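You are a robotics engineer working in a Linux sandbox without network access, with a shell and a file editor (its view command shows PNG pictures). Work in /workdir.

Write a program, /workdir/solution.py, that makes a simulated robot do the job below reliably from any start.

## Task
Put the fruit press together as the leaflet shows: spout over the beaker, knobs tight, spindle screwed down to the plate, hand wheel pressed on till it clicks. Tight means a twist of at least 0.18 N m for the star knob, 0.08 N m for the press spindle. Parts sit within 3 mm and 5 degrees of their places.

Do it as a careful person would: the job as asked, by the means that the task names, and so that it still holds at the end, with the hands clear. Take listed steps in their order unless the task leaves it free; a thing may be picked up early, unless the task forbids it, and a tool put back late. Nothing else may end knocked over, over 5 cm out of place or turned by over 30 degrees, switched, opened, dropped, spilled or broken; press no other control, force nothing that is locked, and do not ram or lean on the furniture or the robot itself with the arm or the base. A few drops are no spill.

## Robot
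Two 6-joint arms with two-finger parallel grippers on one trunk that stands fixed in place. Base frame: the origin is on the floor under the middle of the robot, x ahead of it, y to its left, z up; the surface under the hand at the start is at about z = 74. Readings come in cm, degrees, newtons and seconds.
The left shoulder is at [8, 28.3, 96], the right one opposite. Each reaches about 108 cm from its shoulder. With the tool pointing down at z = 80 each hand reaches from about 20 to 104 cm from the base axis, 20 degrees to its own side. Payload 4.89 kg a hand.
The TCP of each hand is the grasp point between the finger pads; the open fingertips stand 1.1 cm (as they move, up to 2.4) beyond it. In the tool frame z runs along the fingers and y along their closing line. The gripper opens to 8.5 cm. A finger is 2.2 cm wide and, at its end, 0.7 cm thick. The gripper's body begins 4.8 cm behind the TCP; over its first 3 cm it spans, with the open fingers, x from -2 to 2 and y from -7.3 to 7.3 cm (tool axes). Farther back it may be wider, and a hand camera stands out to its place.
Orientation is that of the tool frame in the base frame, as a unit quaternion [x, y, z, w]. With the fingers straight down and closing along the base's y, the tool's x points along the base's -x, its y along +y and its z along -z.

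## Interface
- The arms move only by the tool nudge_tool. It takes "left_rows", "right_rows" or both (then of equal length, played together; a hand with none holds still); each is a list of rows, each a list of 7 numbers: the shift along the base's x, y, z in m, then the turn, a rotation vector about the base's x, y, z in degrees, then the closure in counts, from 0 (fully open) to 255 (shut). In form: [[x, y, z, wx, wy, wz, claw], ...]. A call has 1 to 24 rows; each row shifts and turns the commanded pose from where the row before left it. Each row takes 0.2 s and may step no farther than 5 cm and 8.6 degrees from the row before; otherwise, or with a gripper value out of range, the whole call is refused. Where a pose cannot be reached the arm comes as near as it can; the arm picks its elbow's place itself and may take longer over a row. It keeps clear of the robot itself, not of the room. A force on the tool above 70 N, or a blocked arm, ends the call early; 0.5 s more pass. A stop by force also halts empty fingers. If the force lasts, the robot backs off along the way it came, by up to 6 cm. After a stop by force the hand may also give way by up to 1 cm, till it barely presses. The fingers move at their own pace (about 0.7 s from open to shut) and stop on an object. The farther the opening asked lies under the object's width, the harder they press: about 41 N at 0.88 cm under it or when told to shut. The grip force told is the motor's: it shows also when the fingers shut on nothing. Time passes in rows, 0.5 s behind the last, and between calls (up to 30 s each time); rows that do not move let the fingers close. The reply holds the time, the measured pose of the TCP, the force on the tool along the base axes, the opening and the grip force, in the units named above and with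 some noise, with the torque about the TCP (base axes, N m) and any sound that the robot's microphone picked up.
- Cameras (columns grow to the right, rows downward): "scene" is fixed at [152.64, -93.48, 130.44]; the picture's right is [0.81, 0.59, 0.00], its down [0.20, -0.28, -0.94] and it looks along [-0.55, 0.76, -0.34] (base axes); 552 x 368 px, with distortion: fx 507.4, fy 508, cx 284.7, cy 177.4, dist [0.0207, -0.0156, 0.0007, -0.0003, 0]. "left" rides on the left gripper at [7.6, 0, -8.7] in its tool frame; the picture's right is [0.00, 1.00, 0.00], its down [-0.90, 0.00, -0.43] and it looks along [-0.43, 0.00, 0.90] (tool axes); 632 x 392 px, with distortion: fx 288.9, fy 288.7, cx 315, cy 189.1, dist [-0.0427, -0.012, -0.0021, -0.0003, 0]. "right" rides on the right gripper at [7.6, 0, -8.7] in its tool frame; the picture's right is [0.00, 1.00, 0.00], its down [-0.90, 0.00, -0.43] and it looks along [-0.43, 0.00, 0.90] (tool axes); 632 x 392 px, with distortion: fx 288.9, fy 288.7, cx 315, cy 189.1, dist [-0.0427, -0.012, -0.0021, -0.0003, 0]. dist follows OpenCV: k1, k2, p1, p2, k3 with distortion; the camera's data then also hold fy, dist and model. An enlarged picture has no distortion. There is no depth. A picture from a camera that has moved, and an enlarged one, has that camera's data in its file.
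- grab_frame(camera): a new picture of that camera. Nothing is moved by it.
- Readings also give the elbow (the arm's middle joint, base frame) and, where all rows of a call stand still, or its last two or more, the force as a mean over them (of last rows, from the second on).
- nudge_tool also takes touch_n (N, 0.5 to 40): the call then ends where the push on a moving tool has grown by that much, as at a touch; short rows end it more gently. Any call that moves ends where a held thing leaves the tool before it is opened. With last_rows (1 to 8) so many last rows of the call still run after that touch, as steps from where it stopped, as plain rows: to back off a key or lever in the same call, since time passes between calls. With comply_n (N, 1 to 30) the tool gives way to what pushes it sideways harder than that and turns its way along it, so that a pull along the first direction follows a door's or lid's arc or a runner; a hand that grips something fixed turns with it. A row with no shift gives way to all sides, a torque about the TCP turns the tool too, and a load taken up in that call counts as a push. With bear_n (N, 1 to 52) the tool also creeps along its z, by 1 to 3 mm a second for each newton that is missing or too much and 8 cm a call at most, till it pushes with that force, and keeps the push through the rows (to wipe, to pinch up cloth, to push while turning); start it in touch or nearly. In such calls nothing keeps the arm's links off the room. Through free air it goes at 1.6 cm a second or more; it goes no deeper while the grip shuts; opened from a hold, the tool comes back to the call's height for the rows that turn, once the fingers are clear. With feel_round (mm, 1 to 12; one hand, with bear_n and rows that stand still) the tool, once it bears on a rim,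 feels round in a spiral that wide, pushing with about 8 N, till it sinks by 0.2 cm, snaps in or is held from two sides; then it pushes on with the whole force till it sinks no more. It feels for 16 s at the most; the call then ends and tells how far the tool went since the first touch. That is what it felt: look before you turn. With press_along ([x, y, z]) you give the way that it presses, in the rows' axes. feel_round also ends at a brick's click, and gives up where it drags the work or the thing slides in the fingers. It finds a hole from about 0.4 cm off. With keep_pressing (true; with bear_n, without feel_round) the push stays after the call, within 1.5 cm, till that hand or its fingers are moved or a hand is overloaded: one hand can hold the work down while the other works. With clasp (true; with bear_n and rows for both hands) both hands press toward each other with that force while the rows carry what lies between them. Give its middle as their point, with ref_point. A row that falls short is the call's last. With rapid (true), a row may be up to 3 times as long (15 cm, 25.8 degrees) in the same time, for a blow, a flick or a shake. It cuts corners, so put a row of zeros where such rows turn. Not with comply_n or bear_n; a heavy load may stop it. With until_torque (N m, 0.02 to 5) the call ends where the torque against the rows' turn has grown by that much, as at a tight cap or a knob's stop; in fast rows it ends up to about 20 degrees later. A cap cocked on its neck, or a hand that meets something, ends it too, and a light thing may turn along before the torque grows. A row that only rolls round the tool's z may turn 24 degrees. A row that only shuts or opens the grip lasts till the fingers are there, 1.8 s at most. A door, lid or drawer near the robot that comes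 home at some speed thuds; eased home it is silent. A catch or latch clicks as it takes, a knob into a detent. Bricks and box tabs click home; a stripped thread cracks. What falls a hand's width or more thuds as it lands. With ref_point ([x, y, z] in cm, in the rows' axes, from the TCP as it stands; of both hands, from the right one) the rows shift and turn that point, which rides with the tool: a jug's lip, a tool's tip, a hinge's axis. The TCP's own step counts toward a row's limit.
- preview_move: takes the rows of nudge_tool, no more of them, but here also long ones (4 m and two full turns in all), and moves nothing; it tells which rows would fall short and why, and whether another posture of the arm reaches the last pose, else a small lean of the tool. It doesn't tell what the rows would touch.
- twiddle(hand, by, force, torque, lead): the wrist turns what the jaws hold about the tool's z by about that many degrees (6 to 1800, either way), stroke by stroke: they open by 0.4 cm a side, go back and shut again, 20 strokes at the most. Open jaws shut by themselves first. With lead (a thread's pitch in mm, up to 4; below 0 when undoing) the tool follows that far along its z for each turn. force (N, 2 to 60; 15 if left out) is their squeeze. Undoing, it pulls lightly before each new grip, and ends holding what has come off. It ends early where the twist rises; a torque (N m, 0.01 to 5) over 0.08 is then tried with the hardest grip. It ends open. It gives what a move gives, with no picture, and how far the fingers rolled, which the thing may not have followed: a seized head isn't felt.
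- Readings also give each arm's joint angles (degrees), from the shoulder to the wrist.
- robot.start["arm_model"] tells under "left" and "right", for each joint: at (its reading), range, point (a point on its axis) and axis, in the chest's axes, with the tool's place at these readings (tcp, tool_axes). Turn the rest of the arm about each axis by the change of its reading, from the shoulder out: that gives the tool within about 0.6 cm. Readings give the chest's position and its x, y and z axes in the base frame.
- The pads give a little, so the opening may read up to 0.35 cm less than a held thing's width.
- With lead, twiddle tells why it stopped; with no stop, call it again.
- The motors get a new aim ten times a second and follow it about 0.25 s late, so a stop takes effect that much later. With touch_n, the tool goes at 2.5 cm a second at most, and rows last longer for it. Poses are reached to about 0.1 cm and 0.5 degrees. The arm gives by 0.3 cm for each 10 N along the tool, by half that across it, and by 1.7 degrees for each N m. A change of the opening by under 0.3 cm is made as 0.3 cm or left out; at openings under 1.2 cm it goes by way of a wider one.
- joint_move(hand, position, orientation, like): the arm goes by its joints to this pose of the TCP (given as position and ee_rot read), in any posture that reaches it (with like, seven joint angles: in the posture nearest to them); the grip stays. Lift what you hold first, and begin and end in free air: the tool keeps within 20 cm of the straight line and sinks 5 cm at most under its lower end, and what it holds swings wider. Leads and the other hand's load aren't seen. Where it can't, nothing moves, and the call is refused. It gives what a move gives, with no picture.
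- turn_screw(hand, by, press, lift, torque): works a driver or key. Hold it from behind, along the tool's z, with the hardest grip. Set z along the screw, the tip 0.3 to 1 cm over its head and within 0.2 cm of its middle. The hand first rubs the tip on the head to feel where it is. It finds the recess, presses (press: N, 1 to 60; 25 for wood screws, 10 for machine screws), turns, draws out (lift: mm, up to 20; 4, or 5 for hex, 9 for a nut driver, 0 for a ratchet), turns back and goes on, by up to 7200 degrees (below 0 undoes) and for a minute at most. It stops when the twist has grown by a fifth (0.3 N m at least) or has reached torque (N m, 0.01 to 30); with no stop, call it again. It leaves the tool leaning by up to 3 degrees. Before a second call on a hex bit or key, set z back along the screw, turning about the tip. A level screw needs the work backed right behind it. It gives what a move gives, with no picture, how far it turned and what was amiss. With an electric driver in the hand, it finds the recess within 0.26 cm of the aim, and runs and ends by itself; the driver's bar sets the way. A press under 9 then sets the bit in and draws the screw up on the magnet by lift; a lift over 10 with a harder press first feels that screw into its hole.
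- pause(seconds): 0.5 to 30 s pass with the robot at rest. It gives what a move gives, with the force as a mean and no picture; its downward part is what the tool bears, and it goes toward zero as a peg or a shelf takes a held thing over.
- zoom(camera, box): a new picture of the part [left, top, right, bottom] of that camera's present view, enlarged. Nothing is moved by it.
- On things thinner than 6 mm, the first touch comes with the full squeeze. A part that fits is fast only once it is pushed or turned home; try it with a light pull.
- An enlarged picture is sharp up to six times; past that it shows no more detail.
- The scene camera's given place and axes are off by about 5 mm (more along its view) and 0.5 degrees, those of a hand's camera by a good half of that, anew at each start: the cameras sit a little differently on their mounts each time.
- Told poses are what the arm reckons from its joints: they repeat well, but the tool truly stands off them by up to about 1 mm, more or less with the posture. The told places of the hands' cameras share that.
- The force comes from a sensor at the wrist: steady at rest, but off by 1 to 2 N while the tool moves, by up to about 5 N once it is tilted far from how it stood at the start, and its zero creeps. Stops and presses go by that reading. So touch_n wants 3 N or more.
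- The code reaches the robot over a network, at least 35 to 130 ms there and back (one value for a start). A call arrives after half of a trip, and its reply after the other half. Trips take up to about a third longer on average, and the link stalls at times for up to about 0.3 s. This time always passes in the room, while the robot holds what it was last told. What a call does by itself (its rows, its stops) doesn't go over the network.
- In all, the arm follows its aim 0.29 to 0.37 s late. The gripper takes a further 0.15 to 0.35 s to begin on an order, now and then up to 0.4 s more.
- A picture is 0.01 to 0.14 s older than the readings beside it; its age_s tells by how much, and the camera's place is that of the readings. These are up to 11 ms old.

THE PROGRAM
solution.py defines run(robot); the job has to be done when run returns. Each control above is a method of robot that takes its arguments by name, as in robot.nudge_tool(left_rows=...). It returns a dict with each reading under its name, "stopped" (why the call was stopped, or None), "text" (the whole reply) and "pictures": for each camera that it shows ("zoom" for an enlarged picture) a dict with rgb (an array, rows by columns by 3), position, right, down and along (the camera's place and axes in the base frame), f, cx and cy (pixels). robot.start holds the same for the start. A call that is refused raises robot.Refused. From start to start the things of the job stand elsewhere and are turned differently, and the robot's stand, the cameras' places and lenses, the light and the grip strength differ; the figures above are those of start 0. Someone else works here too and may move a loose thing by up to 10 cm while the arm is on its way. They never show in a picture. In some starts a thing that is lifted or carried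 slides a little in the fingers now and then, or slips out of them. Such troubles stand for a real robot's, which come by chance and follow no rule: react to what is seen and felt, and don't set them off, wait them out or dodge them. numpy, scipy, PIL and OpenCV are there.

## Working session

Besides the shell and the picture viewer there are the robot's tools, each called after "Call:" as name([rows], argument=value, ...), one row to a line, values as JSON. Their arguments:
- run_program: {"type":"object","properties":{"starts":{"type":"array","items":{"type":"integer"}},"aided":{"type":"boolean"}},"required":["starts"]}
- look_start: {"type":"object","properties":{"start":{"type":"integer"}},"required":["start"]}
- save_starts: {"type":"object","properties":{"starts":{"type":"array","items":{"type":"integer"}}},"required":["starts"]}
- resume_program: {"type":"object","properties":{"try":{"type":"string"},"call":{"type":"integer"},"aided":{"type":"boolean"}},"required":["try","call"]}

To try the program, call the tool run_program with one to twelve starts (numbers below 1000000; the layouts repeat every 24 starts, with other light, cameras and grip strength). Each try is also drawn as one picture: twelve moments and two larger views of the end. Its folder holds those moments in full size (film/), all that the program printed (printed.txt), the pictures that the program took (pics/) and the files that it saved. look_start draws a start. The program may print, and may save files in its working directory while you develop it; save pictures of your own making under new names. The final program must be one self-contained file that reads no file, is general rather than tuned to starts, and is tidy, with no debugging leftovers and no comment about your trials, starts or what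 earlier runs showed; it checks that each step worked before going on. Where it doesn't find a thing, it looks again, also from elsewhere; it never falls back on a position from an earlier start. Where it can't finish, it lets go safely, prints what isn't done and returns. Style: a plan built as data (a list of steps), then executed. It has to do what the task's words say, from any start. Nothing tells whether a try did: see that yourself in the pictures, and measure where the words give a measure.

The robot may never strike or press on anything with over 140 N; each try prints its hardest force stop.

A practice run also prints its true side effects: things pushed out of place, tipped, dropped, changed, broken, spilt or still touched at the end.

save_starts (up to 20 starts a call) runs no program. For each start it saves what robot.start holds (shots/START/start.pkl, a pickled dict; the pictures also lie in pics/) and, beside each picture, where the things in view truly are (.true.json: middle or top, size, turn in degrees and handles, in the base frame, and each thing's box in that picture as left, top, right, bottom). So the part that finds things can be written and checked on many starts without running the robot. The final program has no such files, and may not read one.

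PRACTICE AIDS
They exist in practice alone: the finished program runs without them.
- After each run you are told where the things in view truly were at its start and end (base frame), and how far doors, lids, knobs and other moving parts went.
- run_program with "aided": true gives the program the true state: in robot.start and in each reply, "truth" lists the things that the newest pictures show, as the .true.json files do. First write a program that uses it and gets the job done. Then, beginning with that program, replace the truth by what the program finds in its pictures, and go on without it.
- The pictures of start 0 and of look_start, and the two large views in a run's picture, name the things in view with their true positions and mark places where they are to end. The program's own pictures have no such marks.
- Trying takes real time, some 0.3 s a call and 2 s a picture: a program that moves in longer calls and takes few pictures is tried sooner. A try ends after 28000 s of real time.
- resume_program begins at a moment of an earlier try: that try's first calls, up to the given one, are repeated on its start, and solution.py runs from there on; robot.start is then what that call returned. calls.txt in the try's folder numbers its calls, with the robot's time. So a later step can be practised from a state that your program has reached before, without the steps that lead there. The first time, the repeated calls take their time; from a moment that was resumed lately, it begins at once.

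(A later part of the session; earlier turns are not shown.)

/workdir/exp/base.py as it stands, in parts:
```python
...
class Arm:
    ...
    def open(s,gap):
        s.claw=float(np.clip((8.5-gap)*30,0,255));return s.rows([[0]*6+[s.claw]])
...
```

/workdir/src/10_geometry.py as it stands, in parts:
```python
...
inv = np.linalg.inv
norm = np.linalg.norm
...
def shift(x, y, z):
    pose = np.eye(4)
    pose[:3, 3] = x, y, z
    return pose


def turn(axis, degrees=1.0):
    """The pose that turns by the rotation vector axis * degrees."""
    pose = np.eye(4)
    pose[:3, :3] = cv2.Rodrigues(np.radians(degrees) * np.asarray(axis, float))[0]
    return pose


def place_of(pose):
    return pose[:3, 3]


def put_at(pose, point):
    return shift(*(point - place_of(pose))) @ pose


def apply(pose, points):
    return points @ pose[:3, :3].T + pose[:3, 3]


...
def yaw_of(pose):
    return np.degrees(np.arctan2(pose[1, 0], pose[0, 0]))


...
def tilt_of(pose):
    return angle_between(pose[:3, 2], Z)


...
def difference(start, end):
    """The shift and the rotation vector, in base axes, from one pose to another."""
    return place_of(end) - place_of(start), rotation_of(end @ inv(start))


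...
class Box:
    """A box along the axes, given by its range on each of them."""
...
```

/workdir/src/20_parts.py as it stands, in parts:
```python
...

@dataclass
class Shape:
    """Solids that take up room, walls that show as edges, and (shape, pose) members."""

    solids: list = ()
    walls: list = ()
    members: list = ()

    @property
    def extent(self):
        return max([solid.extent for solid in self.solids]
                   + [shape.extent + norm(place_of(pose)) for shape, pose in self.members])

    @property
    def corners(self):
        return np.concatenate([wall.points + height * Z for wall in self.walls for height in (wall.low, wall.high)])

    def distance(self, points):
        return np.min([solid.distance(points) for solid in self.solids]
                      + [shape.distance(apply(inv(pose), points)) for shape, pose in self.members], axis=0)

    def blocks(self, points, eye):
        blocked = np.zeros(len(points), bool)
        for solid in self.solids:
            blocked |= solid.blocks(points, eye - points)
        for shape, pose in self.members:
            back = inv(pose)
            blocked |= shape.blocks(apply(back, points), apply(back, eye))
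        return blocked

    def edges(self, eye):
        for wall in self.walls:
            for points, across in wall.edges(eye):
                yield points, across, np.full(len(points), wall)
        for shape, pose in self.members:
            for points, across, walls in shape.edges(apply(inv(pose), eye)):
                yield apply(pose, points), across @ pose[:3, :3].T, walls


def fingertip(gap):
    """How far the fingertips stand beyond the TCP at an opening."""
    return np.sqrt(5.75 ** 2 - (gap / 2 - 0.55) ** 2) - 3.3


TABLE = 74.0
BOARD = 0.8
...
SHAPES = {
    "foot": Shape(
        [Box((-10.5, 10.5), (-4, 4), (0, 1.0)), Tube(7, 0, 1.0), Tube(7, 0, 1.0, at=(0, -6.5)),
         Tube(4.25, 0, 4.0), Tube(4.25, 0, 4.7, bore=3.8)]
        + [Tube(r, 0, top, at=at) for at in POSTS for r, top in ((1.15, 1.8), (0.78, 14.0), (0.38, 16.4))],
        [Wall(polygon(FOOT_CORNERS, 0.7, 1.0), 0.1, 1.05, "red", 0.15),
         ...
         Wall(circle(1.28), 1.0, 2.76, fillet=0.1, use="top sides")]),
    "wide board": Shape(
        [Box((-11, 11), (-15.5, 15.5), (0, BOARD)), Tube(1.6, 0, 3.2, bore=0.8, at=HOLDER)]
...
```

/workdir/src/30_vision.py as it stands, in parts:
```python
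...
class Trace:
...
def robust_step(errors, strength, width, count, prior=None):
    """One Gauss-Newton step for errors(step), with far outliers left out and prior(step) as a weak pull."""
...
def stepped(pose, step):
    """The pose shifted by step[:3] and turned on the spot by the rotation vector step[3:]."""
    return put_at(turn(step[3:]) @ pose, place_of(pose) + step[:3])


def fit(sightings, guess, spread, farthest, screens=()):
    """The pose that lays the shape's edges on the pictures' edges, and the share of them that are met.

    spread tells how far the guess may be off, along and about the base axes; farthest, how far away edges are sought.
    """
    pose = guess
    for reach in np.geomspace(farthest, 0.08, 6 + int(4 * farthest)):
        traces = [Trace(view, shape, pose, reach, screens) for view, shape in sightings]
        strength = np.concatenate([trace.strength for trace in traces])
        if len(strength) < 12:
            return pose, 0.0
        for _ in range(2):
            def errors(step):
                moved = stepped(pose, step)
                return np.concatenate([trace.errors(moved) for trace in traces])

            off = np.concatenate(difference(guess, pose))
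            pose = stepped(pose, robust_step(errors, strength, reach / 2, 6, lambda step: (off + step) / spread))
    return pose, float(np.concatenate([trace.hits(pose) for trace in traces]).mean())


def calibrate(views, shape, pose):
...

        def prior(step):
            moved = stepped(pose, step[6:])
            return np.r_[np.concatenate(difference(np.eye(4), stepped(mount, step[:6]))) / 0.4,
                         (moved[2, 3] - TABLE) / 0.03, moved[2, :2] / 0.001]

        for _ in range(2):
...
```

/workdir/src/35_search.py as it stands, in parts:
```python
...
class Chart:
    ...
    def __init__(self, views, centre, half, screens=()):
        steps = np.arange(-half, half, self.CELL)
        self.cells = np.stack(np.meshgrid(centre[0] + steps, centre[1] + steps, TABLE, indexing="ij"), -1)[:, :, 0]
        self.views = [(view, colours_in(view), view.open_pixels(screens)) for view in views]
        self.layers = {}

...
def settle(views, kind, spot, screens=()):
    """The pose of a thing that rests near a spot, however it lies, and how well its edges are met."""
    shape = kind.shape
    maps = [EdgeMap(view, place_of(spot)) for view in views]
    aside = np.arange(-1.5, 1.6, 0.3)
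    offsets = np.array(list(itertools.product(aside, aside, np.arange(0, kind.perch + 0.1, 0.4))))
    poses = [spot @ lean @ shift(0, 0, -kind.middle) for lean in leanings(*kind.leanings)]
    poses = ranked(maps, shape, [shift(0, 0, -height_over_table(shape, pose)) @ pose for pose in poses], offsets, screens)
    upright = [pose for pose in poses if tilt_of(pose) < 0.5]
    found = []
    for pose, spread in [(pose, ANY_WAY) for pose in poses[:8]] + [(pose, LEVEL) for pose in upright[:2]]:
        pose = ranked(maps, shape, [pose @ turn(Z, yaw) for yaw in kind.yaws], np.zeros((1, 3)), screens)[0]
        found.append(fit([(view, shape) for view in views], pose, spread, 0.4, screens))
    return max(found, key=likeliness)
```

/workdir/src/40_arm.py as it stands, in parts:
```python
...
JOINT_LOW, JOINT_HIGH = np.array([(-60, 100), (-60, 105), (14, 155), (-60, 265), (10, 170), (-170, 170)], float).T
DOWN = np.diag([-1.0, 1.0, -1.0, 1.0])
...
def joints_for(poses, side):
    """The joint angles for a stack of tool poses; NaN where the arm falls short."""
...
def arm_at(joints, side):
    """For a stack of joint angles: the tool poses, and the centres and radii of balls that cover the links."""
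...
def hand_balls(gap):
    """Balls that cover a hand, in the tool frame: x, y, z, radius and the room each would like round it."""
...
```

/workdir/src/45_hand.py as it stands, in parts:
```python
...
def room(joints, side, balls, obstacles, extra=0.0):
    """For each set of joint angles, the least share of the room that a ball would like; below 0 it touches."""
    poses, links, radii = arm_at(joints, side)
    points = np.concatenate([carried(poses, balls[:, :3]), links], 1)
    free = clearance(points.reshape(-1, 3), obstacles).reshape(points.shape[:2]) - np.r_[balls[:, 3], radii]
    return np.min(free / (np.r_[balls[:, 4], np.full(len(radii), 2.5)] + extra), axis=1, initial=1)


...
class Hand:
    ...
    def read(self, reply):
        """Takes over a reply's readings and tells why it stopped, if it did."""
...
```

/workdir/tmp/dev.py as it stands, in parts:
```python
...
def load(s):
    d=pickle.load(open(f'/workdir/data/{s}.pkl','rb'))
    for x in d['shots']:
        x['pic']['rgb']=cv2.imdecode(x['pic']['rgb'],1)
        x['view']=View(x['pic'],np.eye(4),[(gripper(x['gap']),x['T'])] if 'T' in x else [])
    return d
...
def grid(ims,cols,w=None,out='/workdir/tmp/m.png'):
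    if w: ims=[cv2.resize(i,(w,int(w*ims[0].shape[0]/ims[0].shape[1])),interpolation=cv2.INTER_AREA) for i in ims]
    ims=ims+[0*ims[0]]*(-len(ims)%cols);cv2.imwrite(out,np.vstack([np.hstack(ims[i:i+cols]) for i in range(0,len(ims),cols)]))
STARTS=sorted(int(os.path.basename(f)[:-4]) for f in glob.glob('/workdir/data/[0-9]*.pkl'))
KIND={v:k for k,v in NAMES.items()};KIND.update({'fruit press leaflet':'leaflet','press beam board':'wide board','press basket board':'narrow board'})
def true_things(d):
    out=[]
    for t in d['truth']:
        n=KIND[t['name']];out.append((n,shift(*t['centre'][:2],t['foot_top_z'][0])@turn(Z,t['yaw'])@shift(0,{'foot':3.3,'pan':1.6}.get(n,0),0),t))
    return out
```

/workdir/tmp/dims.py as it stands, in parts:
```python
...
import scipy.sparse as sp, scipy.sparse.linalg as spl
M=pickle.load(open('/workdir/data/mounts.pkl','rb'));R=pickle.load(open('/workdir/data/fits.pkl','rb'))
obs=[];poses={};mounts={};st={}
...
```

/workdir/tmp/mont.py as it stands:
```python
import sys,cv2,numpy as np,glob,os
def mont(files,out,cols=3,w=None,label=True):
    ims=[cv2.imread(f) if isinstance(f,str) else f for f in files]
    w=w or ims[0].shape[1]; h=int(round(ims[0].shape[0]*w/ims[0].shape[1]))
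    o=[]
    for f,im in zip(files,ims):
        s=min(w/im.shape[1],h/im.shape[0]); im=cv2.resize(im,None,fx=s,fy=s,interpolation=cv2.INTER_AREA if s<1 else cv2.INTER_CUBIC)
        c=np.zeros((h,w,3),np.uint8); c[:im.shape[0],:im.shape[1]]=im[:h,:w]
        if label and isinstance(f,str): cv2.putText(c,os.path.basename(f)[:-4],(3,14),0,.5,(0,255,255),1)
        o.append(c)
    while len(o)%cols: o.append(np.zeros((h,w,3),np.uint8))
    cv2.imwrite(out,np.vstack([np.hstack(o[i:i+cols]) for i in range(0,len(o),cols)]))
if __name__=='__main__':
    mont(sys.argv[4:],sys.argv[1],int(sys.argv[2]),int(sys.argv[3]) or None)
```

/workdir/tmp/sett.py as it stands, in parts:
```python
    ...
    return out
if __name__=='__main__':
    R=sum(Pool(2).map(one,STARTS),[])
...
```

```bash
cd /workdir; python - <<'E'
p='src/20_parts.py';s=open(p).read()
a=s.index('@dataclass\nclass Kind:')
s=s[:a]+'''@dataclass
class Site:
    """A place to grip: the jaws close along its y, their tips one of the depths beyond it, leaning by up to steepest."""

    pose: np.ndarray
    width: float
    depths: tuple
    steepest: int
    cost: float = 0.0


def rim_sites(radius, height, bearings, *grip):
    return [Site(turn(Z, bearing) @ shift(0, radius, height) @ turn(Z, flip), *grip)
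            for bearing in bearings for flip in (0, 180)]


@dataclass
class Kind:
    """A kind of thing: its shape, how it may lie, the turns that leave it alike, and where to grip it."""

    name: str
    middle: float = 0.0
    leanings: tuple = (0, 10)
    yaws: tuple = (0,)
    perch: float = BOARD
    period: int = 15
    sites: list = ()

    @property
    def shape(self):
        return SHAPES[self.name]

    @property
    def turns(self):
        return np.array([turn(Z, yaw) for yaw in range(0, 360, self.period)])


KINDS = {kind.name: kind for kind in [
    Kind("leaflet"),
    Kind("foot", leanings=(0, 10, (-6, -3, 0, 3, 6)), perch=0),
    Kind("wide board", leanings=(0, 10, (-2, 0, 2, 178, 180, 182)), perch=0),
    Kind("narrow board", leanings=(0, 10, (-2, 0, 2)), perch=0),
    Kind("beaker", 2.8, (180, 15), sites=[Site(shift(0, 0, 2.2), 5.0, (1.0, 0.5), 150)]),
    Kind("pan", 2.5, (18, 6), range(0, 360, 4), period=360,
         sites=rim_sites(6.44, 2.0, (0, 18, -18, 72, -72, 108, -108, 157, -157), 0.45, (0.8, 0.5, 0.3), 30)),
    Kind("basket", 6.5, (18, 6), sites=rim_sites(5.02, 6.1, [0], 0.75, (1.0, 0.7), 45)),
    Kind("plate", 1.0, (180, 12), sites=[Site(shift(0, 0, 2.3), 2.58, (0.9, 0.6, 0.3), 45)]),
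    Kind("beam", 1.4, (15, 5, (-4, -2, 0, 2, 4)), perch=2 * BOARD, period=180,
         sites=[Site(shift(0, 0, 0.7), 3.0, (0.9, 0.5), 45)]),
    Kind("knob", 1.3, (180, 18, (0, 20, 40)), (-10, 0, 10), sites=[Site(shift(0, 0, 1.45), 3.5, (0.9, 0.6, 0.3), 150)]),
    Kind("spindle", 6.3, (108, 9), sites=[Site(shift(0, 0, 6.33), 2.96, (1.0, 0.7, 0.4), 105),
                                          Site(shift(0, 0, 3.2), 1.38, (0.7, 0.4), 105, cost=3)]),
    Kind("wheel", 0.8, (180, 12), sites=[Site(shift(0, 0, 2.05), 2.56, (0.8, 0.5), 30)]),
]}

'''
open(p,'w').write(s)
p='src/30_vision.py';s=open(p).read()
s=s.replace("def fit(sightings, guess, spread, farthest, screens=()):","def fit(views, shape, guess, spread, farthest, screens=(), axes=np.eye(4)):")
s=s.replace("along and about the base axes;","along and about the axes;")
s=s.replace("for view, shape in sightings]","for view in views]")
s=s.replace('''            off = np.concatenate(difference(guess, pose))
            pose = stepped(pose, robust_step(errors, strength, reach / 2, 6, lambda step: (off + step) / spread))
''','''            def prior(step):
                return ((difference(guess, pose) + step.reshape(2, 3)) @ axes[:3, :3]).ravel() / spread

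            pose = stepped(pose, robust_step(errors, strength, reach / 2, 6, prior))
''')
open(p,'w').write(s)
p='src/35_search.py';s=open(p).read()
s=s.replace("fit([(view, shape) for view in views], pose, spread, 0.4, screens)","fit(views, shape, pose, spread, 0.4, screens)")
open(p,'w').write(s)
E
cat > src/50_grips.py <<'E'

# ---------------------------------------------------------------- choosing a grip

PLAY = 1.4
STAND_OFF = 5.0
LIFT = 4.0


@dataclass
class Grip:
    """The tool's pose in a part's frame, the width that it holds and how unsure that hold is."""

    pose: np.ndarray
    width: float
    cost: float = 0.0


def grips_of(kind):
    for site in kind.sites:
        balls = np.concatenate([hand_balls(site.width + 0.1), hand_balls(site.width + PLAY)])
        for pitch, depth in itertools.product(range(-site.steepest, site.steepest + 1, 15), site.depths):
            pose = site.pose @ turn(Y, pitch) @ DOWN @ shift(0, 0, depth - fingertip(site.width))
            if (kind.shape.distance(apply(pose, balls[:, :3])) > balls[:, 3]).all():
                yield Grip(pose, site.width, site.cost + 5 * (site.depths[0] - depth))


def squared(kind, pose):
    """The same pose of a round part, turned about its axis till its y is level."""
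    if kind.period >= 180 or tilt_of(pose) < 1:
        return pose
    return pose @ turn(Z, np.degrees(np.arctan2(pose[2, 1], pose[2, 0])))


def backed(poses, distance=STAND_OFF):
    return poses @ shift(0, 0, -distance)


def lean_cost(poses):
    lean = np.degrees(np.arccos(np.clip(-poses[:, 2, 2], -1, 1)))
    return np.where(lean < 100, (lean / 30) ** 2 + lean / 30, np.inf)


@dataclass
class Station:
    """Where a part is taken or put: the poses that it may have there, how far it rises from there, and what is in the way."""

    poses: np.ndarray
    rise: float
    obstacles: list
    shunned: list = ()
    watched: bool = False

    def costs(self, grip, side):
        """How awkward each pose is with this grip; infinite if the hand cannot get there."""
        tools = self.poses @ grip.pose
        cost = lean_cost(tools) + 1.5 * self.watched * (1 - np.abs(tools[:, 1, 1]))
        for shunned_side, tool in self.shunned:
            apart = norm(tools[:, :3, :3] - tool[:3, :3], axis=(1, 2)) + norm(tools[:, :3, 3] - place_of(tool), axis=1) / 4
            cost += 8 * (side == shunned_side) * np.exp(-(apart / 0.6) ** 2)
        wide = grip.width + PLAY
        for stage, gap in [(tools, wide), (tools, grip.width), (backed(tools, 2), wide), (backed(tools), wide),
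                           (shift(0, 0, self.rise) @ tools, grip.width)]:
            joints = joints_for(stage, side)
            cost[np.isnan(joints[:, 0])] = np.inf
            left = np.isfinite(cost)
            if left.any():
                share = room(joints[left], side, hand_balls(gap), self.obstacles)
                spare = np.minimum(joints[left] - JOINT_LOW, JOINT_HIGH - joints[left])
                cost[left] += np.where(share > 0.15, 5 * (1 - share) ** 2 + np.exp(-spare / 12).sum(1), np.inf)
        return cost


def best_transfer(kind, source, target, sides=(1, -1)):
    """The easiest way to bring a part from one station to another: (cost, side, grip, its pose at the source)."""
    options = [(grip.cost + lean_cost(source.poses @ grip.pose).min() + lean_cost(target.poses @ grip.pose).min(), grip)
               for grip in grips_of(kind)]
    best = np.inf, None, None, None
    for (least, grip), side in itertools.product(sorted(options, key=lambda option: option[0]), sides):
        across = max(0.0, -side * source.poses[0, 1, 3]) / 3
        if least + across < best[0]:
            taking = source.costs(grip, side)
            if taking.min() < best[0]:
                cost = grip.cost + across + taking.min() + target.costs(grip, side).min()
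                if cost < best[0]:
                    best = cost, side, grip, source.poses[taking.argmin()]
    return best

E
cat > tmp/plan.py <<'E'
from dev import *
from multiprocessing import Pool
R=pickle.load(open('/workdir/data/fits.pkl','rb'))
SEATS=[('beaker',(0,-10,1.2),4),('pan',(0,0,4.3),13.5),('basket',(0,0,5.4),4),('plate',(0,0,10),5),('beam',(0,0,14),5),('knob',(8.5,0,16.1),3),('knob',(-8.5,0,16.1),3),('spindle',(0,0,14.4),4),('wheel',(0,0,20.4),4)]
def one(s):
    if s in STARTS: TT=true_things(load(s));parts=[(r['n'],r['pose']) for r in R if r['s']==s]
    else:
        tr={}
        for f in glob.glob(f'/workdir/shots/{s}/pics/*.true.json'):
            for t in json.load(open(f))['things']:
                if t['name'] in KIND: tr[t['name'],tuple(t['centre'])]=t
        TT=true_things(dict(truth=tr.values()));parts=[(n,put_at(p,np.r_[p[:2,3],max(p[2,3],74.8) if t['tilt'] else p[2,3]])) for n,p,t in TT if KINDS[n].sites and t['tilt']<25]
    fix=[(n,p) for n,p,_ in TT if not KINDS[n].sites];foot=dict(fix)['foot'];lane=abs(dict(fix)['wide board'][1,3])+34
    ROOM=Shape([Box((-99, 200), (-99, 99), (0, TABLE)), Box((-99, 200), (lane, 99), (0, 104)), Box((-99, 200), (-99, -lane), (0, 104)),Box((-20, 22), (-25, 25), (0, 104))])
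    o=[];t0=time.time()
    for n,at,rise in SEATS:
        k=KINDS[n];seat=foot@shift(*at);I=[i for i,q in enumerate(parts) if q[0]==n]
        if I:
            p=squared(k,parts.pop(I[0])[1]);obs=[(ROOM,np.eye(4))]+[(SHAPES[a],b) for a,b in fix+parts]
            c,side,g,src=best_transfer(k,Station(p@k.turns,LIFT,obs),Station(seat@k.turns,rise,obs,watched=True))
            o.append(f"{n[:4]} NONE" if g is None else f"{n[:2]} {c:.0f}{'L' if side>0 else 'R'}{180-tilt_of(g.pose):.0f}"+('*' if g.cost>2.9 else ''))
        if n in('knob','spindle','wheel'):
            st=k.sites[0];T=seat@st.pose@DOWN@shift(0,0,st.depths[0]-fingertip(st.width)-3)
            o.append('['+''.join('LR'[i] for i,sd in enumerate((1,-1)) if np.isfinite(joints_for(T@k.turns,sd)).any())+']')
        fix.append((n,seat@shift(0,0,{'knob':-.75,'spindle':-1.1}.get(n,0))))
    return f"{s} {' '.join(o)} {time.time()-t0:.0f}s"
if __name__=='__main__':
    for r in Pool(2).map(one,[int(a) for a in sys.argv[1:]] or range(24)): print(r)
E
cd tmp; python plan.py
```

```text
multiprocessing.pool.RemoteTraceback: 
"""
Traceback (most recent call last):
  File "/workdir/tmp/plan.py", line 13, in one
    fix=[(n,p) for n,p,_ in TT if not KINDS[n].sites];foot=dict(fix)['foot'];lane=abs(dict(fix)['wide board'][1,3])+34
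                                                                                      ~~~~~~~~~^^^^^^^^^^^^^^
KeyError: 'wide board'
"""

The above exception was the direct cause of the following exception:

Traceback (most recent call last):
  File "/workdir/tmp/plan.py", line 28, in <module>
    for r in Pool(2).map(one,[int(a) for a in sys.argv[1:]] or range(24)): print(r)
             ~~~~~~~~~~~^^^^^^^^^^^^^^^^^^^^^^^^^^^^^^^^^^^^^^^^^^^^^^^^^
KeyError: 'wide board'
```

```bash
cd /workdir/tmp; sed -i "s/lane=abs(dict(fix)\['wide board'\]\[1,3\])+34/lane=abs(dict(fix).get('wide board',shift(0,25,0))[1,3])+34/; s/foot=dict(fix)\['foot'\]/foot=dict(fix).get('foot',shift(70,0,74))/" plan.py; python plan.py
```

```text
0 be 7L15 pa 10R15 bask NONE pl 6L15 be 11L15 knob NONE [LR] kn 7L15 [L] sp 2L15 [LR] wh 2L15 [LR] 2s
1 beak NONE pa 2R0 bask NONE pl 5L15 be 9L30 knob NONE [LR] kn 19L30 [LR] [LR] wh 2L15 [LR] 1s
2 beak NONE pa 5R15 ba 0R0 pl 0L0 be 2L0 kn 3L15 [LR] kn 6L30 [LR] sp 22L60* [LR] wh 0L0 [LR] 2s
3 beak NONE pa 13R0 ba 10R0 pl 11L30 beam NONE kn 25L60 [LR] kn 24L45* [R] [LR] wh 4L30 [R] 2s
4 beak NONE pa 3R0 ba 0R0 pl 0L0 be 5L15 kn 16L60 [LR] knob NONE [LR] sp 18L60* [LR] wh 0L0 [LR] 2s
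5 beak NONE pa 2R0 ba 4R0 pl 0L0 be 2L0 kn 2L15 [LR] kn 4L15 [LR] sp 0L0 [LR] wh 0L0 [LR] 1s
6 beak NONE pa 7R15 ba 17R0 pl 13L30 beam NONE knob NONE [LR] kn 31L45* [R] sp 6L30 [R] wh 11L15 [R] 2s
7 beak NONE pa 1R0 ba 12R0 pl 0L0 be 3L15 kn 7L30 [LR] kn 2L15 [LR] [LR] wh 0L0 [LR] 1s
8 beak NONE pa 5R15 bask NONE pl 4L15 be 4L15 kn 14L45 [LR] kn 7L30 [LR] [LR] wh 2L15 [LR] 2s
9 be 5R30 pa 1L0 ba 0L0 pl 0R0 be 1R0 kn 0R0 [LR] kn 0R0 [LR] sp 0R0 [LR] wh 0R0 [LR] 1s
10 beak NONE pan NONE bask NONE plat NONE beam NONE knob NONE [L] knob NONE [R] sp 24L45* [] wh 16L30 [] 1s
11 be 9L15 pa 0L0 ba 0L0 pl 1R0 be 5R15 kn 0R0 [LR] kn 2R0 [LR] sp 8R60 [LR] wh 3R30 [LR] 1s
12 beak NONE pa 5R15 bask NONE pl 3L15 be 4L15 kn 16L45 [LR] kn 9L30 [LR] [LR] wh 2L15 [LR] 2s
13 beak NONE pa 9R15 ba 0R0 pl 1L0 be 2L0 kn 2L15 [LR] kn 2L15 [LR] sp 19L75 [LR] wh 0L0 [LR] 1s
14 beak NONE pa 2R0 ba 3R0 pl 0L0 beam NONE kn 3L15 [LR] kn 2L15 [LR] spin NONE [LR] wh 1L15 [LR] 1s
15 beak NONE pa 7R0 bask NONE pl 11L30 beam NONE knob NONE [LR] kn 34L45 [R] sp 5L30 [LR] wh 5L30 [R] 2s
16 beak NONE pa 4R15 bask NONE pl 3L15 be 3L15 kn 14L45 [LR] kn 5L15 [LR] [LR] wh 0L0 [LR] 1s
17 be 19L30 pan NONE bask NONE pl 10L30 beam NONE kn 6L30 [LR] knob NONE [] sp 11L60 [L] wh 6L15 [L] 2s
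18 beak NONE pa 12R0 ba 14R0 pl 10L30 beam NONE knob NONE [LR] kn 21L30 [R] sp 5L30 [LR] wh 4L30 [LR] 2s
19 be 2R15 pa 1L0 ba 0L0 pl 3R15 be 10R0 kn 0R0 [LR] kn 4R15 [LR] sp 8R60 [LR] wh 1R0 [LR] 1s
20 beak NONE pa 13R15 bask NONE pl 8L30 be 16L30 kn 13L30 [L] knob NONE [R] sp 15L60 [LR] wh 2L15 [LR] 2s
21 be 11L30 pa 9R0 ba 7R0 pl 6L15 be 10L30 kn 10L30 [LR] kn 7L15 [LR] sp 16L60* [LR] wh 1L15 [LR] 2s
22 beak NONE pa 20R15 bask NONE pl 8L30 beam NONE kn 17L45 [L] kn 16L30 [R] spin NONE [LR] wh 2L15 [LR] 2s
23 beak NONE pa 1R0 ba 1R0 pl 0L0 be 2L0 kn 8L30 [LR] kn 8L30 [LR] sp 0L0 [LR] wh 0L0 [LR] 1s
```

```bash
cd /workdir/tmp; python - <<'E'
s=open('plan.py').read()
s=s.replace('''            o.append(f"{n[:4]} NONE"''','''            if g is None:
                def cnt(st): return [sum(np.isfinite(st.costs(g,sd)).any() for g in grips_of(k)) for sd in (1,-1)]
                print(s,n,place_of(p).round(0),round(tilt_of(p)),place_of(seat).round(0),'grips',len(list(grips_of(k))),*np.array([cnt(Station(p@k.turns,LIFT,[])),cnt(Station(p@k.turns,LIFT,obs)),cnt(Station(seat@k.turns,rise,[])),cnt(Station(seat@k.turns,rise,obs))]))
            o.append(f"{n[:4]} NONE"''')
open('plan.py','w').write(s)
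E
python plan.py 0 2 4 10 13 14 17 20 22 23 | grep grips; python - <<'E'
from dev import *
for x in np.arange(90,104,1.): print(x,joints_for((shift(x,35.6,80)@DOWN)[None],1)[0].round(0))
E
```

```text
0 basket [ 91. -25.  75.] 0 [79.  2. 79.] grips 4 [0 4] [0 0] [4 4] [4 4]
0 knob [88. 28. 75.] 0 [79. -7. 90.] grips 63 [36  4] [6 0] [33 36] [14 33]
2 beaker [89. 37. 75.] 20 [80.  1. 75.] grips 42 [28  0] [15  0] [24 24] [0 0]
13 beaker [100.  28.  74.] 0 [80.  1. 75.] grips 42 [22  0] [10  0] [24 24] [0 0]
14 beaker [89. 24. 75.] 17 [71. -6. 75.] grips 42 [28  4] [12  0] [24 26] [ 0 15]
14 beam [54. 27. 74.] 2 [71.  4. 88.] grips 14 [14 14] [0 0] [14 14] [10 10]
14 spindle [80. 20. 75.] 82 [71.  4. 88.] grips 65 [40 53] [2 0] [55 50] [45 45]
22 beaker [98. 29. 75.] 0 [90.  2. 75.] grips 42 [22  0] [12  0] [22 22] [0 0]
22 basket [ 97. -23.  75.] 0 [80.  1. 79.] grips 4 [0 4] [0 0] [4 4] [4 0]
22 beam [67. 34. 75.] 14 [80.  1. 88.] grips 14 [14 12] [3 0] [14 14] [8 0]
22 spindle [82. 27. 75.] 81 [80.  1. 88.] grips 65 [44  0] [0 0] [50 50] [32 32]
23 beaker [85. 37. 75.] 18 [80.  1. 75.] grips 42 [30  0] [13  0] [24 24] [0 0]
4 beaker [86. 36. 75.] 0 [80.  1. 75.] grips 42 [24  0] [11  0] [24 24] [0 0]
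4 knob [90. 29. 76.] 89 [70. -8. 90.] grips 63 [30  0] [6 0] [36 39] [30 36]
10 beaker [102.  31.  75.] 0 [95. -5. 75.] grips 42 [22  0] [8 0] [18 22] [0 0]
10 pan [ 80. -34.  75.] 10 [85. -5. 78.] grips 126 [  0 117] [ 0 30] [48 63] [0 0]
10 basket [102. -29.  75.] 0 [85. -5. 79.] grips 4 [0 0] [0 0] [4 4] [0 0]
10 plate [84. 15. 75.] 0 [85. -5. 84.] grips 13 [13 10] [5 0] [10 13] [0 6]
10 beam [75. 21. 76.] 0 [85. -5. 88.] grips 14 [14 12] [6 0] [12 14] [0 0]
10 knob [93. 14. 75.] 0 [85.  4. 90.] grips 63 [35 24] [0 0] [33 33] [16  4]
10 knob [110.  24.  74.] 0 [ 85. -13.  90.] grips 63 [15  0] [2 0] [27 36] [ 0 30]
17 pan [ 74. -15.  75.] 0 [83.  4. 78.] grips 126 [ 75 112] [ 0 74] [69 50] [0 0]
17 basket [ 91. -24.  75.] 8 [83.  4. 79.] grips 4 [0 4] [0 4] [4 4] [0 0]
17 beam [70. 31. 76.] 0 [83.  4. 88.] grips 14 [14  8] [0 0] [14 12] [4 0]
17 knob [93. 39. 75.] 0 [92.  3. 90.] grips 63 [36  0] [9 0] [33 27] [0 0]
20 beaker [107.  29.  74.] 0 [90.  1. 75.] grips 42 [17  0] [2 0] [22 22] [0 0]
20 basket [ 92. -30.  75.] 7 [80.  1. 79.] grips 4 [0 4] [0 4] [4 4] [4 0]
20 knob [98. 39. 76.] 90 [80. -8. 90.] grips 63 [54  0] [4 0] [33 39] [12 36]
90.0 [ -5.  59.  51. 110.  90.  -5.]
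91.0 [ -5.  61.  48. 109.  90.  -5.]
92.0 [ -5.  62.  44. 107.  90.  -5.]
93.0 [ -5.  64.  41. 105.  90.  -5.]
94.0 [ -5.  67.  36. 103.  90.  -5.]
95.0 [ -5.  69.  31. 100.  90.  -5.]
96.0 [-4. 72. 26. 97. 90. -4.]
97.0 [-4. 75. 18. 94. 90. -4.]
98.0 [nan nan nan nan nan nan]
99.0 [nan nan nan nan nan nan]
100.0 [nan nan nan nan nan nan]
101.0 [nan nan nan nan nan nan]
102.0 [nan nan nan nan nan nan]
103.0 [nan nan nan nan nan nan]
```

```bash
cd /workdir; sed -i 's/hand_balls(site.width + 0.1)/hand_balls(site.width + PLAY \/ 2)/' src/50_grips.py; cd tmp; python - <<'E'
s=open('plan.py').read()
s=s.replace('''def one(s):''','''LN=sum([[n]*c for n,c in [('upper',6),('elbow',4),('fore',14),('cuff',6),('wlink',5),('wrist',4)]],[])
def why(k,st,names):
    out=[]
    for sd in (1,-1):
        best=(-99,'ik')
        for g in grips_of(k):
            T=st.poses@g.pose;stg=[(T,g.width+PLAY),(T,g.width),(backed(T),g.width+PLAY),(shift(0,0,st.rise)@T,g.width)]
            J=np.array([joints_for(a,sd) for a,_ in stg])
            for i in np.flatnonzero(np.isfinite(J).all((0,2))):
                w=(99,'')
                for j,(_,gap) in zip(J[:,i],stg):
                    P,L,r=arm_at(j[None],sd);b=hand_balls(gap);pts=np.r_[apply(P[0],b[:,:3]),L[0]];r=np.r_[b[:,3],r];like=np.r_[b[:,4],np.full(len(LN),2.5)]
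                    for nm,(sh,po) in zip(names,st.obstacles):
                        d=sh.distance(apply(inv(po),pts))-r;m=(d-.15*like).argmin()
                        w=min(w,(round(float((d-.15*like)[m]),1),f"{nm}/{LN[m-len(b)] if m>=len(b) else 'hand z%.0f'%b[m,2]} lean {180-tilt_of(T[i]):.0f}"))
                best=max(best,w)
        out.append(best)
    return out
def one(s):''')
a=s.index("                def cnt");b=s.index('            o.append(f"{n[:4]} NONE"')
s=s[:a]+'''                nm=['room']+[a for a,b in fix+parts]
                if len(sys.argv)>1: print(s,n,place_of(p).round(0)[:2],place_of(seat).round(0)[:2],'grips',why(k,Station(p@k.turns,LIFT,obs),nm),'=>',why(k,Station(seat@k.turns,rise,obs),nm))
'''+s[b:]
open('plan.py','w').write(s)
E
python plan.py 0 2 4 10 13 14 17 20 22 23 | grep grips | tr -d "',"
```

```text
4 beaker [86. 36.] [80.  1.] grips [(1.4 wide board/hand z2 lean 15) (-99 ik)] => [(-0.8 room/upper lean 30) (-1.1 room/upper lean 30)]
4 knob [90. 29.] [70. -8.] grips [(0.7 room/hand z2 lean 15) (-99 ik)] => [(1.6 beam/hand z2 lean 15) (1.6 foot/hand z2 lean 0)]
10 beaker [102.  31.] [95. -5.] grips [(0.3 room/upper lean 15) (-99 ik)] => [(-3.0 room/upper lean 60) (-0.4 room/upper lean 60)]
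10 pan [ 80. -34.] [85. -5.] grips [(-99 ik) (2.0 narrow board/hand z2 lean 16)] => [(-1.4 room/upper lean 30) (0.2 room/upper lean 30)]
10 plate [84. 15.] [85. -5.] grips [(0.5 room/upper lean 30) (-5.4 room/upper lean 30)] => [(-1.1 room/upper lean 30) (0.5 room/upper lean 30)]
10 beam [75. 21.] [85. -5.] grips [(0.7 wide board/hand z2 lean 15) (-5.6 room/upper lean 30)] => [(-3.0 room/upper lean 45) (-0.4 room/upper lean 45)]
10 knob [93. 14.] [85.  4.] grips [(-1.4 room/upper lean 30) (-4.8 beam/wlink lean 60)] => [(1.2 room/upper lean 30) (0.1 room/upper lean 45)]
10 knob [110.  24.] [ 85. -13.] grips [(0.4 room/hand z2 lean 45) (-99 ik)] => [(-1.5 room/upper lean 45) (1.6 beam/hand z2 lean 15)]
17 pan [ 74. -15.] [83.  4.] grips [(-1.5 room/upper lean 15) (1.7 narrow board/hand z2 lean 0)] => [(-0.2 room/upper lean 15) (-1.1 room/upper lean 30)]
17 basket [ 91. -24.] [83.  4.] grips [(-99 ik) (2.4 room/upper lean 38)] => [(0.9 room/upper lean 30) (-0.3 room/upper lean 30)]
17 beam [70. 31.] [83.  4.] grips [(-0.0 leaflet/wlink lean 0) (-7.3 room/upper lean 45)] => [(0.6 plate/hand z2 lean 30) (-0.7 room/upper lean 30)]
17 knob [93. 39.] [92.  3.] grips [(1.2 wide board/hand z2 lean 0) (-99 ik)] => [(-0.7 room/upper lean 45) (-1.6 room/upper lean 90)]
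20 beaker [107.  29.] [90.  1.] grips [(0.1 leaflet/elbow lean 45) (-99 ik)] => [(-2.1 room/upper lean 60) (-2.3 basket/wlink lean 75)]
20 knob [98. 39.] [80. -8.] grips [(0.1 room/upper lean 21) (-99 ik)] => [(1.0 leaflet/wlink lean 45) (1.6 beam/hand z2 lean 15)]
```

```bash
cd /workdir; ls runs/014_start10/film; python - <<'E'
import sys; sys.path.insert(0,'tmp')
from dev import *
fs=sorted(glob.glob('/workdir/runs/014_start17/film/*.png'))
grid([cv2.imread(f) for f in fs[2:11]],3,640)
for s in STARTS:
    TT=true_things(load(s));print(s,[(n[:4],place_of(p)[:2].round(0).tolist(),round(yaw_of(p))) for n,p,_ in TT if n in('leaflet','foot','wide board')])
E
```

```text
00_0s.png
01_12s.png
02_33s.png
03_51s.png
04_67s.png
05_88s.png
06_99s.png
07_123s.png
08_139s.png
09_156s.png
10_185s.png
11_208s.png
0 [('foot', [79.0, 2.0], -86), ('leaf', [50.0, 3.0], 90), ('wide', [78.0, 26.0], 90)]
2 [('foot', [70.0, 1.0], 90), ('wide', [73.0, 26.0], 90), ('leaf', [44.0, -4.0], 91)]
4 [('foot', [70.0, 1.0], 90), ('leaf', [44.0, 3.0], 94), ('wide', [73.0, 26.0], 90)]
9 [('foot', [62.0, -0.0], -82), ('wide', [62.0, -26.0], -90), ('leaf', [92.0, -1.0], -93)]
10 [('foot', [85.0, -5.0], 87), ('leaf', [58.0, 1.0], 85), ('wide', [88.0, 21.0], 90)]
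11 [('foot', [64.0, 0.0], 171), ('wide', [67.0, -21.0], -90), ('leaf', [96.0, 5.0], -94)]
13 [('foot', [70.0, 0.0], 92), ('wide', [73.0, 26.0], 90), ('leaf', [44.0, -4.0], 93)]
14 [('foot', [71.0, 4.0], -1), ('leaf', [43.0, 5.0], 90), ('wide', [73.0, 26.0], 90)]
17 [('foot', [83.0, 4.0], 178), ('leaf', [55.0, 19.0], 88), ('wide', [83.0, 31.0], 90)]
19 [('foot', [70.0, 4.0], -90), ('wide', [68.0, -22.0], -90), ('leaf', [96.0, 6.0], -92)]
20 [('foot', [80.0, 1.0], 90), ('leaf', [54.0, 2.0], 93), ('wide', [83.0, 26.0], 90)]
21 [('foot', [78.0, 0.0], -88), ('wide', [78.0, 26.0], 90), ('leaf', [48.0, 4.0], 92)]
22 [('foot', [80.0, 1.0], 96), ('leaf', [54.0, -2.0], 91), ('wide', [83.0, 26.0], 90)]
23 [('foot', [70.0, 1.0], 90), ('wide', [73.0, 26.0], 90), ('leaf', [44.0, 1.0], 90)]
```

View /workdir/tmp/m.png

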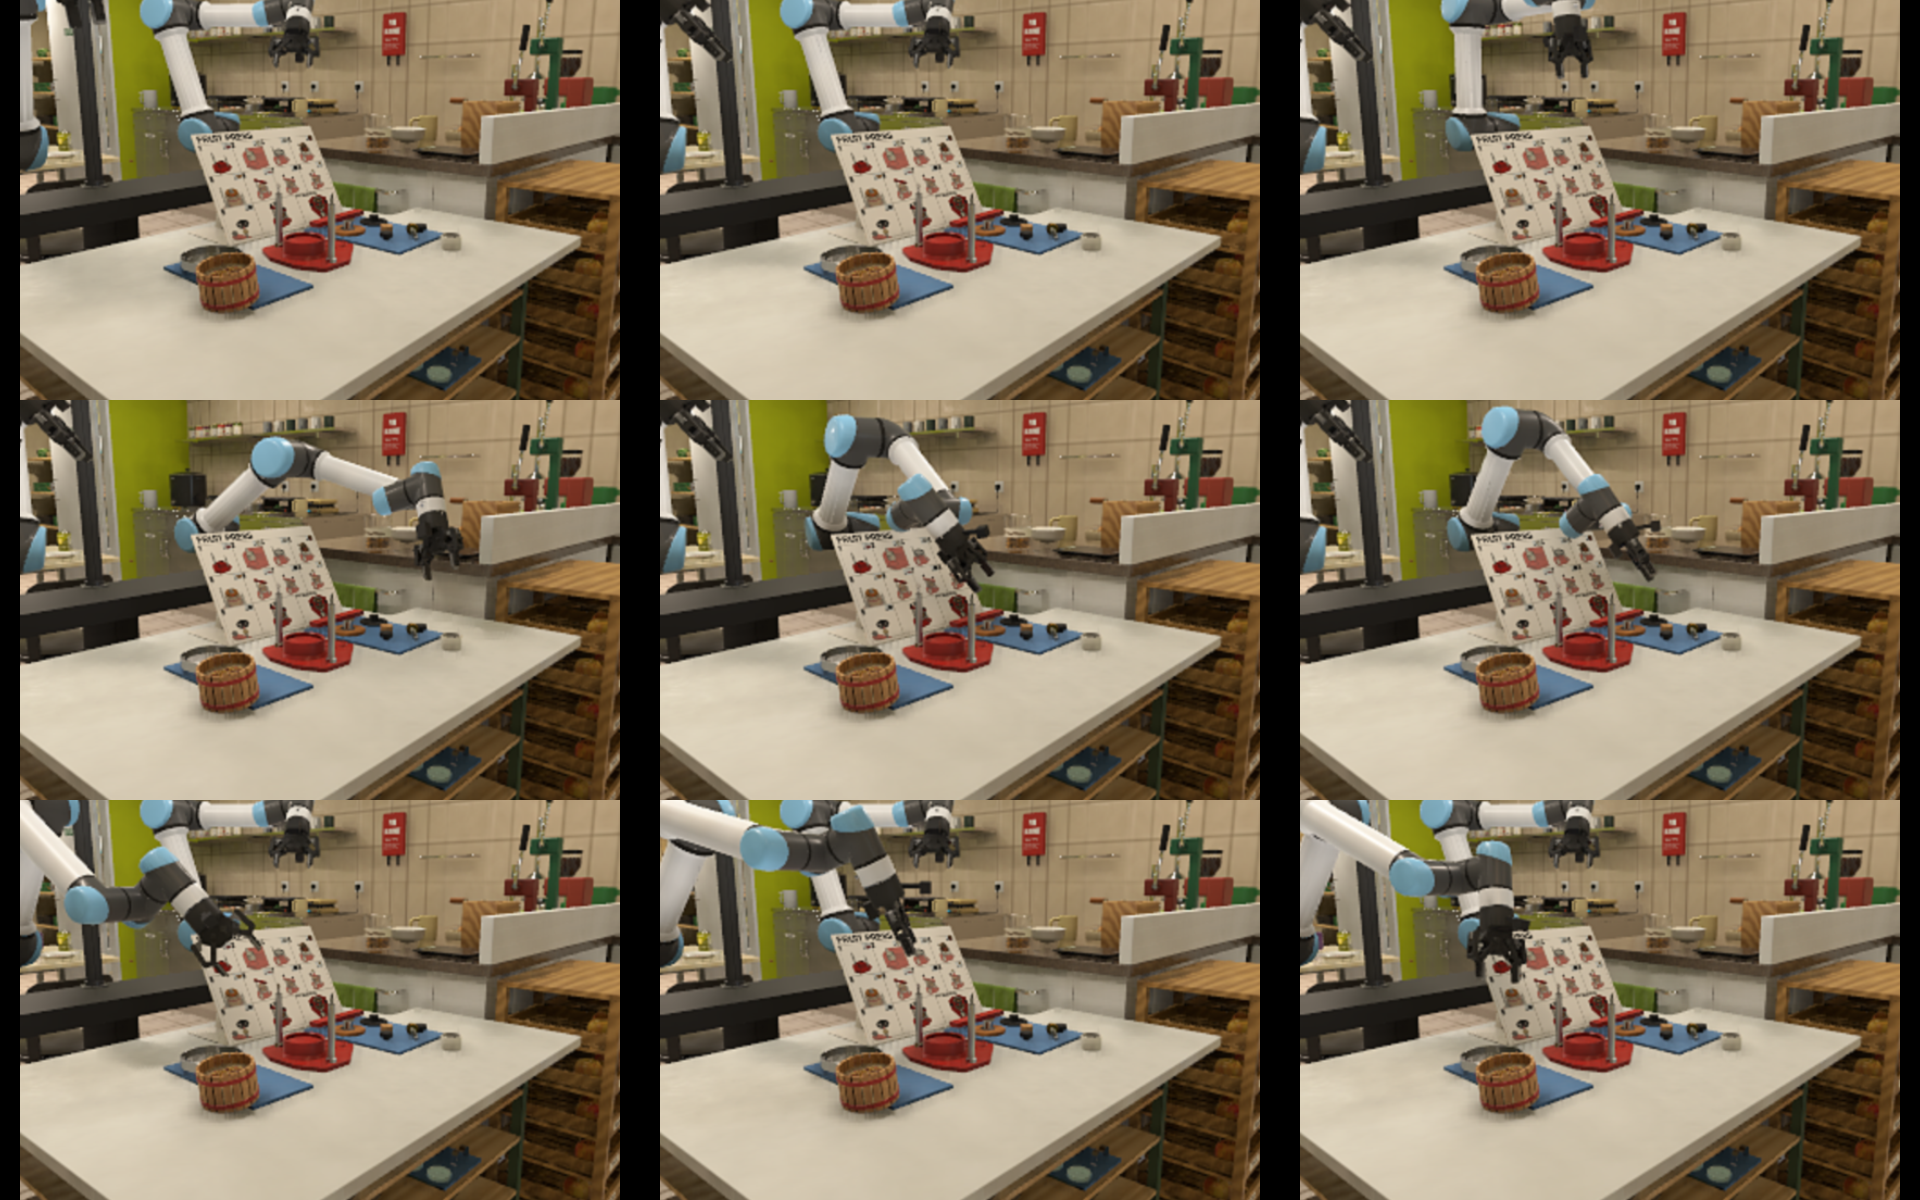

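```bash
cd /workdir/tmp; sed -i 's/,Box((-20, 22), (-25, 25), (0, 104))//' plan.py; python plan.py $(seq 0 23) | tr -d "',"
```

```text
10 pan [ 80. -34.] [85. -5.] grips [(-99 ik) (2.0 narrow board/hand z2 lean 16)] => [(1.4 foot/hand z2 lean 0) (1.4 foot/hand z2 lean 0)]
17 beam [70. 31.] [83.  4.] grips [(-0.0 leaflet/wlink lean 0) (-0.4 leaflet/wlink lean 30)] => [(1.0 plate/hand z2 lean 0) (0.8 plate/hand z2 lean 15)]
22 spindle [82. 27.] [80.  1.] grips [(-0.4 wide board/hand z2 lean 29) (-99 ik)] => [(4.9 beam/hand z2 lean 0) (4.9 beam/hand z2 lean 0)]
0 be 2L15 pa 1R0 ba 1R0 pl 0L0 be 3L15 kn 3L15 [LR] kn 4L15 [L] sp 1L0 [LR] wh 1L0 [LR] 1s
1 be 2L15 pa 1R0 ba 1R0 pl 0L0 be 2L0 kn 0L0 [LR] kn 2L15 [LR] [LR] wh 1L0 [LR] 1s
2 be 2L15 pa 1R0 ba 0R0 pl 0L0 be 2L0 kn 0L0 [LR] kn 1L0 [LR] sp 13L60* [LR] wh 0L0 [LR] 1s
3 be 13L45 pa 1R0 ba 1R0 pl 1L0 be 3L0 kn 1L0 [LR] kn 2L15 [R] [LR] wh 2L15 [R] 1s
4 be 1L0 pa 1R0 ba 0R0 pl 0L0 be 5L15 kn 4L15 [LR] knob NONE [LR] sp 9L60 [LR] wh 0L0 [LR] 9s
5 be 0L0 pa 1R0 ba 0R0 pl 0L0 be 2L0 kn 0L0 [LR] kn 2L15 [LR] sp 0L0 [LR] wh 0L0 [LR] 1s
6 be 7L30 pa 1R0 ba 1R0 pl 1L0 be 6L15 kn 1L0 [LR] kn 3L15 [R] sp 2L15 [R] wh 2L15 [R] 1s
7 be 1L0 pa 1R0 ba 0R0 pl 0L0 be 3L15 kn 0L0 [LR] kn 0L0 [LR] [LR] wh 0L0 [LR] 0s
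8 be 5L15 pa 2R0 ba 1R0 pl 0L0 be 2L0 kn 1L0 [LR] kn 2L0 [LR] [LR] wh 1L0 [LR] 1s
9 be 3R15 pa 1L0 ba 0L0 pl 0R0 be 1R0 kn 0R0 [LR] kn 0R0 [LR] sp 0R0 [LR] wh 0R0 [LR] 1s
10 be 16L30 pan NONE ba 3R15 pl 2L15 be 6L15 kn 3L15 [L] kn 20L45 [R] sp 3L15 [] wh 3L15 [] 4s
11 be 1R0 pa 0L0 ba 0L0 pl 0R0 be 0R0 kn 0R0 [LR] kn 1R0 [LR] sp 8R60 [LR] wh 3R30 [LR] 1s
12 be 1L0 pa 2R0 ba 1R0 pl 0L0 be 2L0 kn 0L0 [LR] kn 7L30 [LR] [LR] wh 0L0 [LR] 1s
13 be 3L15 pa 1R0 ba 0R0 pl 0L0 be 2L0 kn 0L0 [LR] kn 1L0 [LR] sp 9L60 [LR] wh 0L0 [LR] 1s
14 be 2L15 pa 0R0 ba 0R0 pl 0L0 beam NONE kn 1L0 [LR] kn 0L0 [LR] sp 12L75 [LR] wh 1L15 [LR] 1s
15 be 3L15 pa 1R0 ba 1R0 pl 1L0 be 3L0 kn 1L0 [LR] kn 15L45 [R] sp 2L15 [LR] wh 2L15 [R] 1s
16 be 8L30 pa 2R0 ba 1R0 pl 0L0 be 2L0 kn 0L0 [LR] kn 2L15 [LR] [LR] wh 0L0 [LR] 1s
17 be 9L30 pa 1R0 ba 1R0 pl 1L0 beam NONE kn 1L0 [LR] kn 4L15 [] sp 9L60 [L] wh 2L15 [L] 1s
18 be 8L30 pa 1R0 ba 1R0 pl 1L0 be 3L0 kn 1L0 [LR] kn 4L15 [R] sp 2L15 [LR] wh 2L15 [LR] 1s
19 be 1R15 pa 1L0 ba 0L0 pl 0R0 be 4R0 kn 0R0 [LR] kn 1R0 [LR] sp 8R60 [LR] wh 0R0 [LR] 1s
20 be 20L45 pa 1R0 ba 1R0 pl 1L0 be 2L0 kn 2L0 [L] knob NONE [R] sp 9L60 [LR] wh 1L0 [LR] 9s
21 be 6L30 pa 1R0 ba 1R0 pl 0L0 be 2L0 kn 3L15 [LR] kn 1L0 [LR] sp 15L75 [LR] wh 1L15 [LR] 1s
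22 be 3L15 pa 5R15 ba 2R0 pl 1L0 be 5L0 kn 1L0 [L] kn 3L15 [R] spin NONE [LR] wh 1L15 [LR] 11s
23 be 4L30 pa 1R0 ba 0R0 pl 0L0 be 2L0 kn 0L0 [LR] kn 1L0 [LR] sp 0L0 [LR] wh 0L0 [LR] 1s
```

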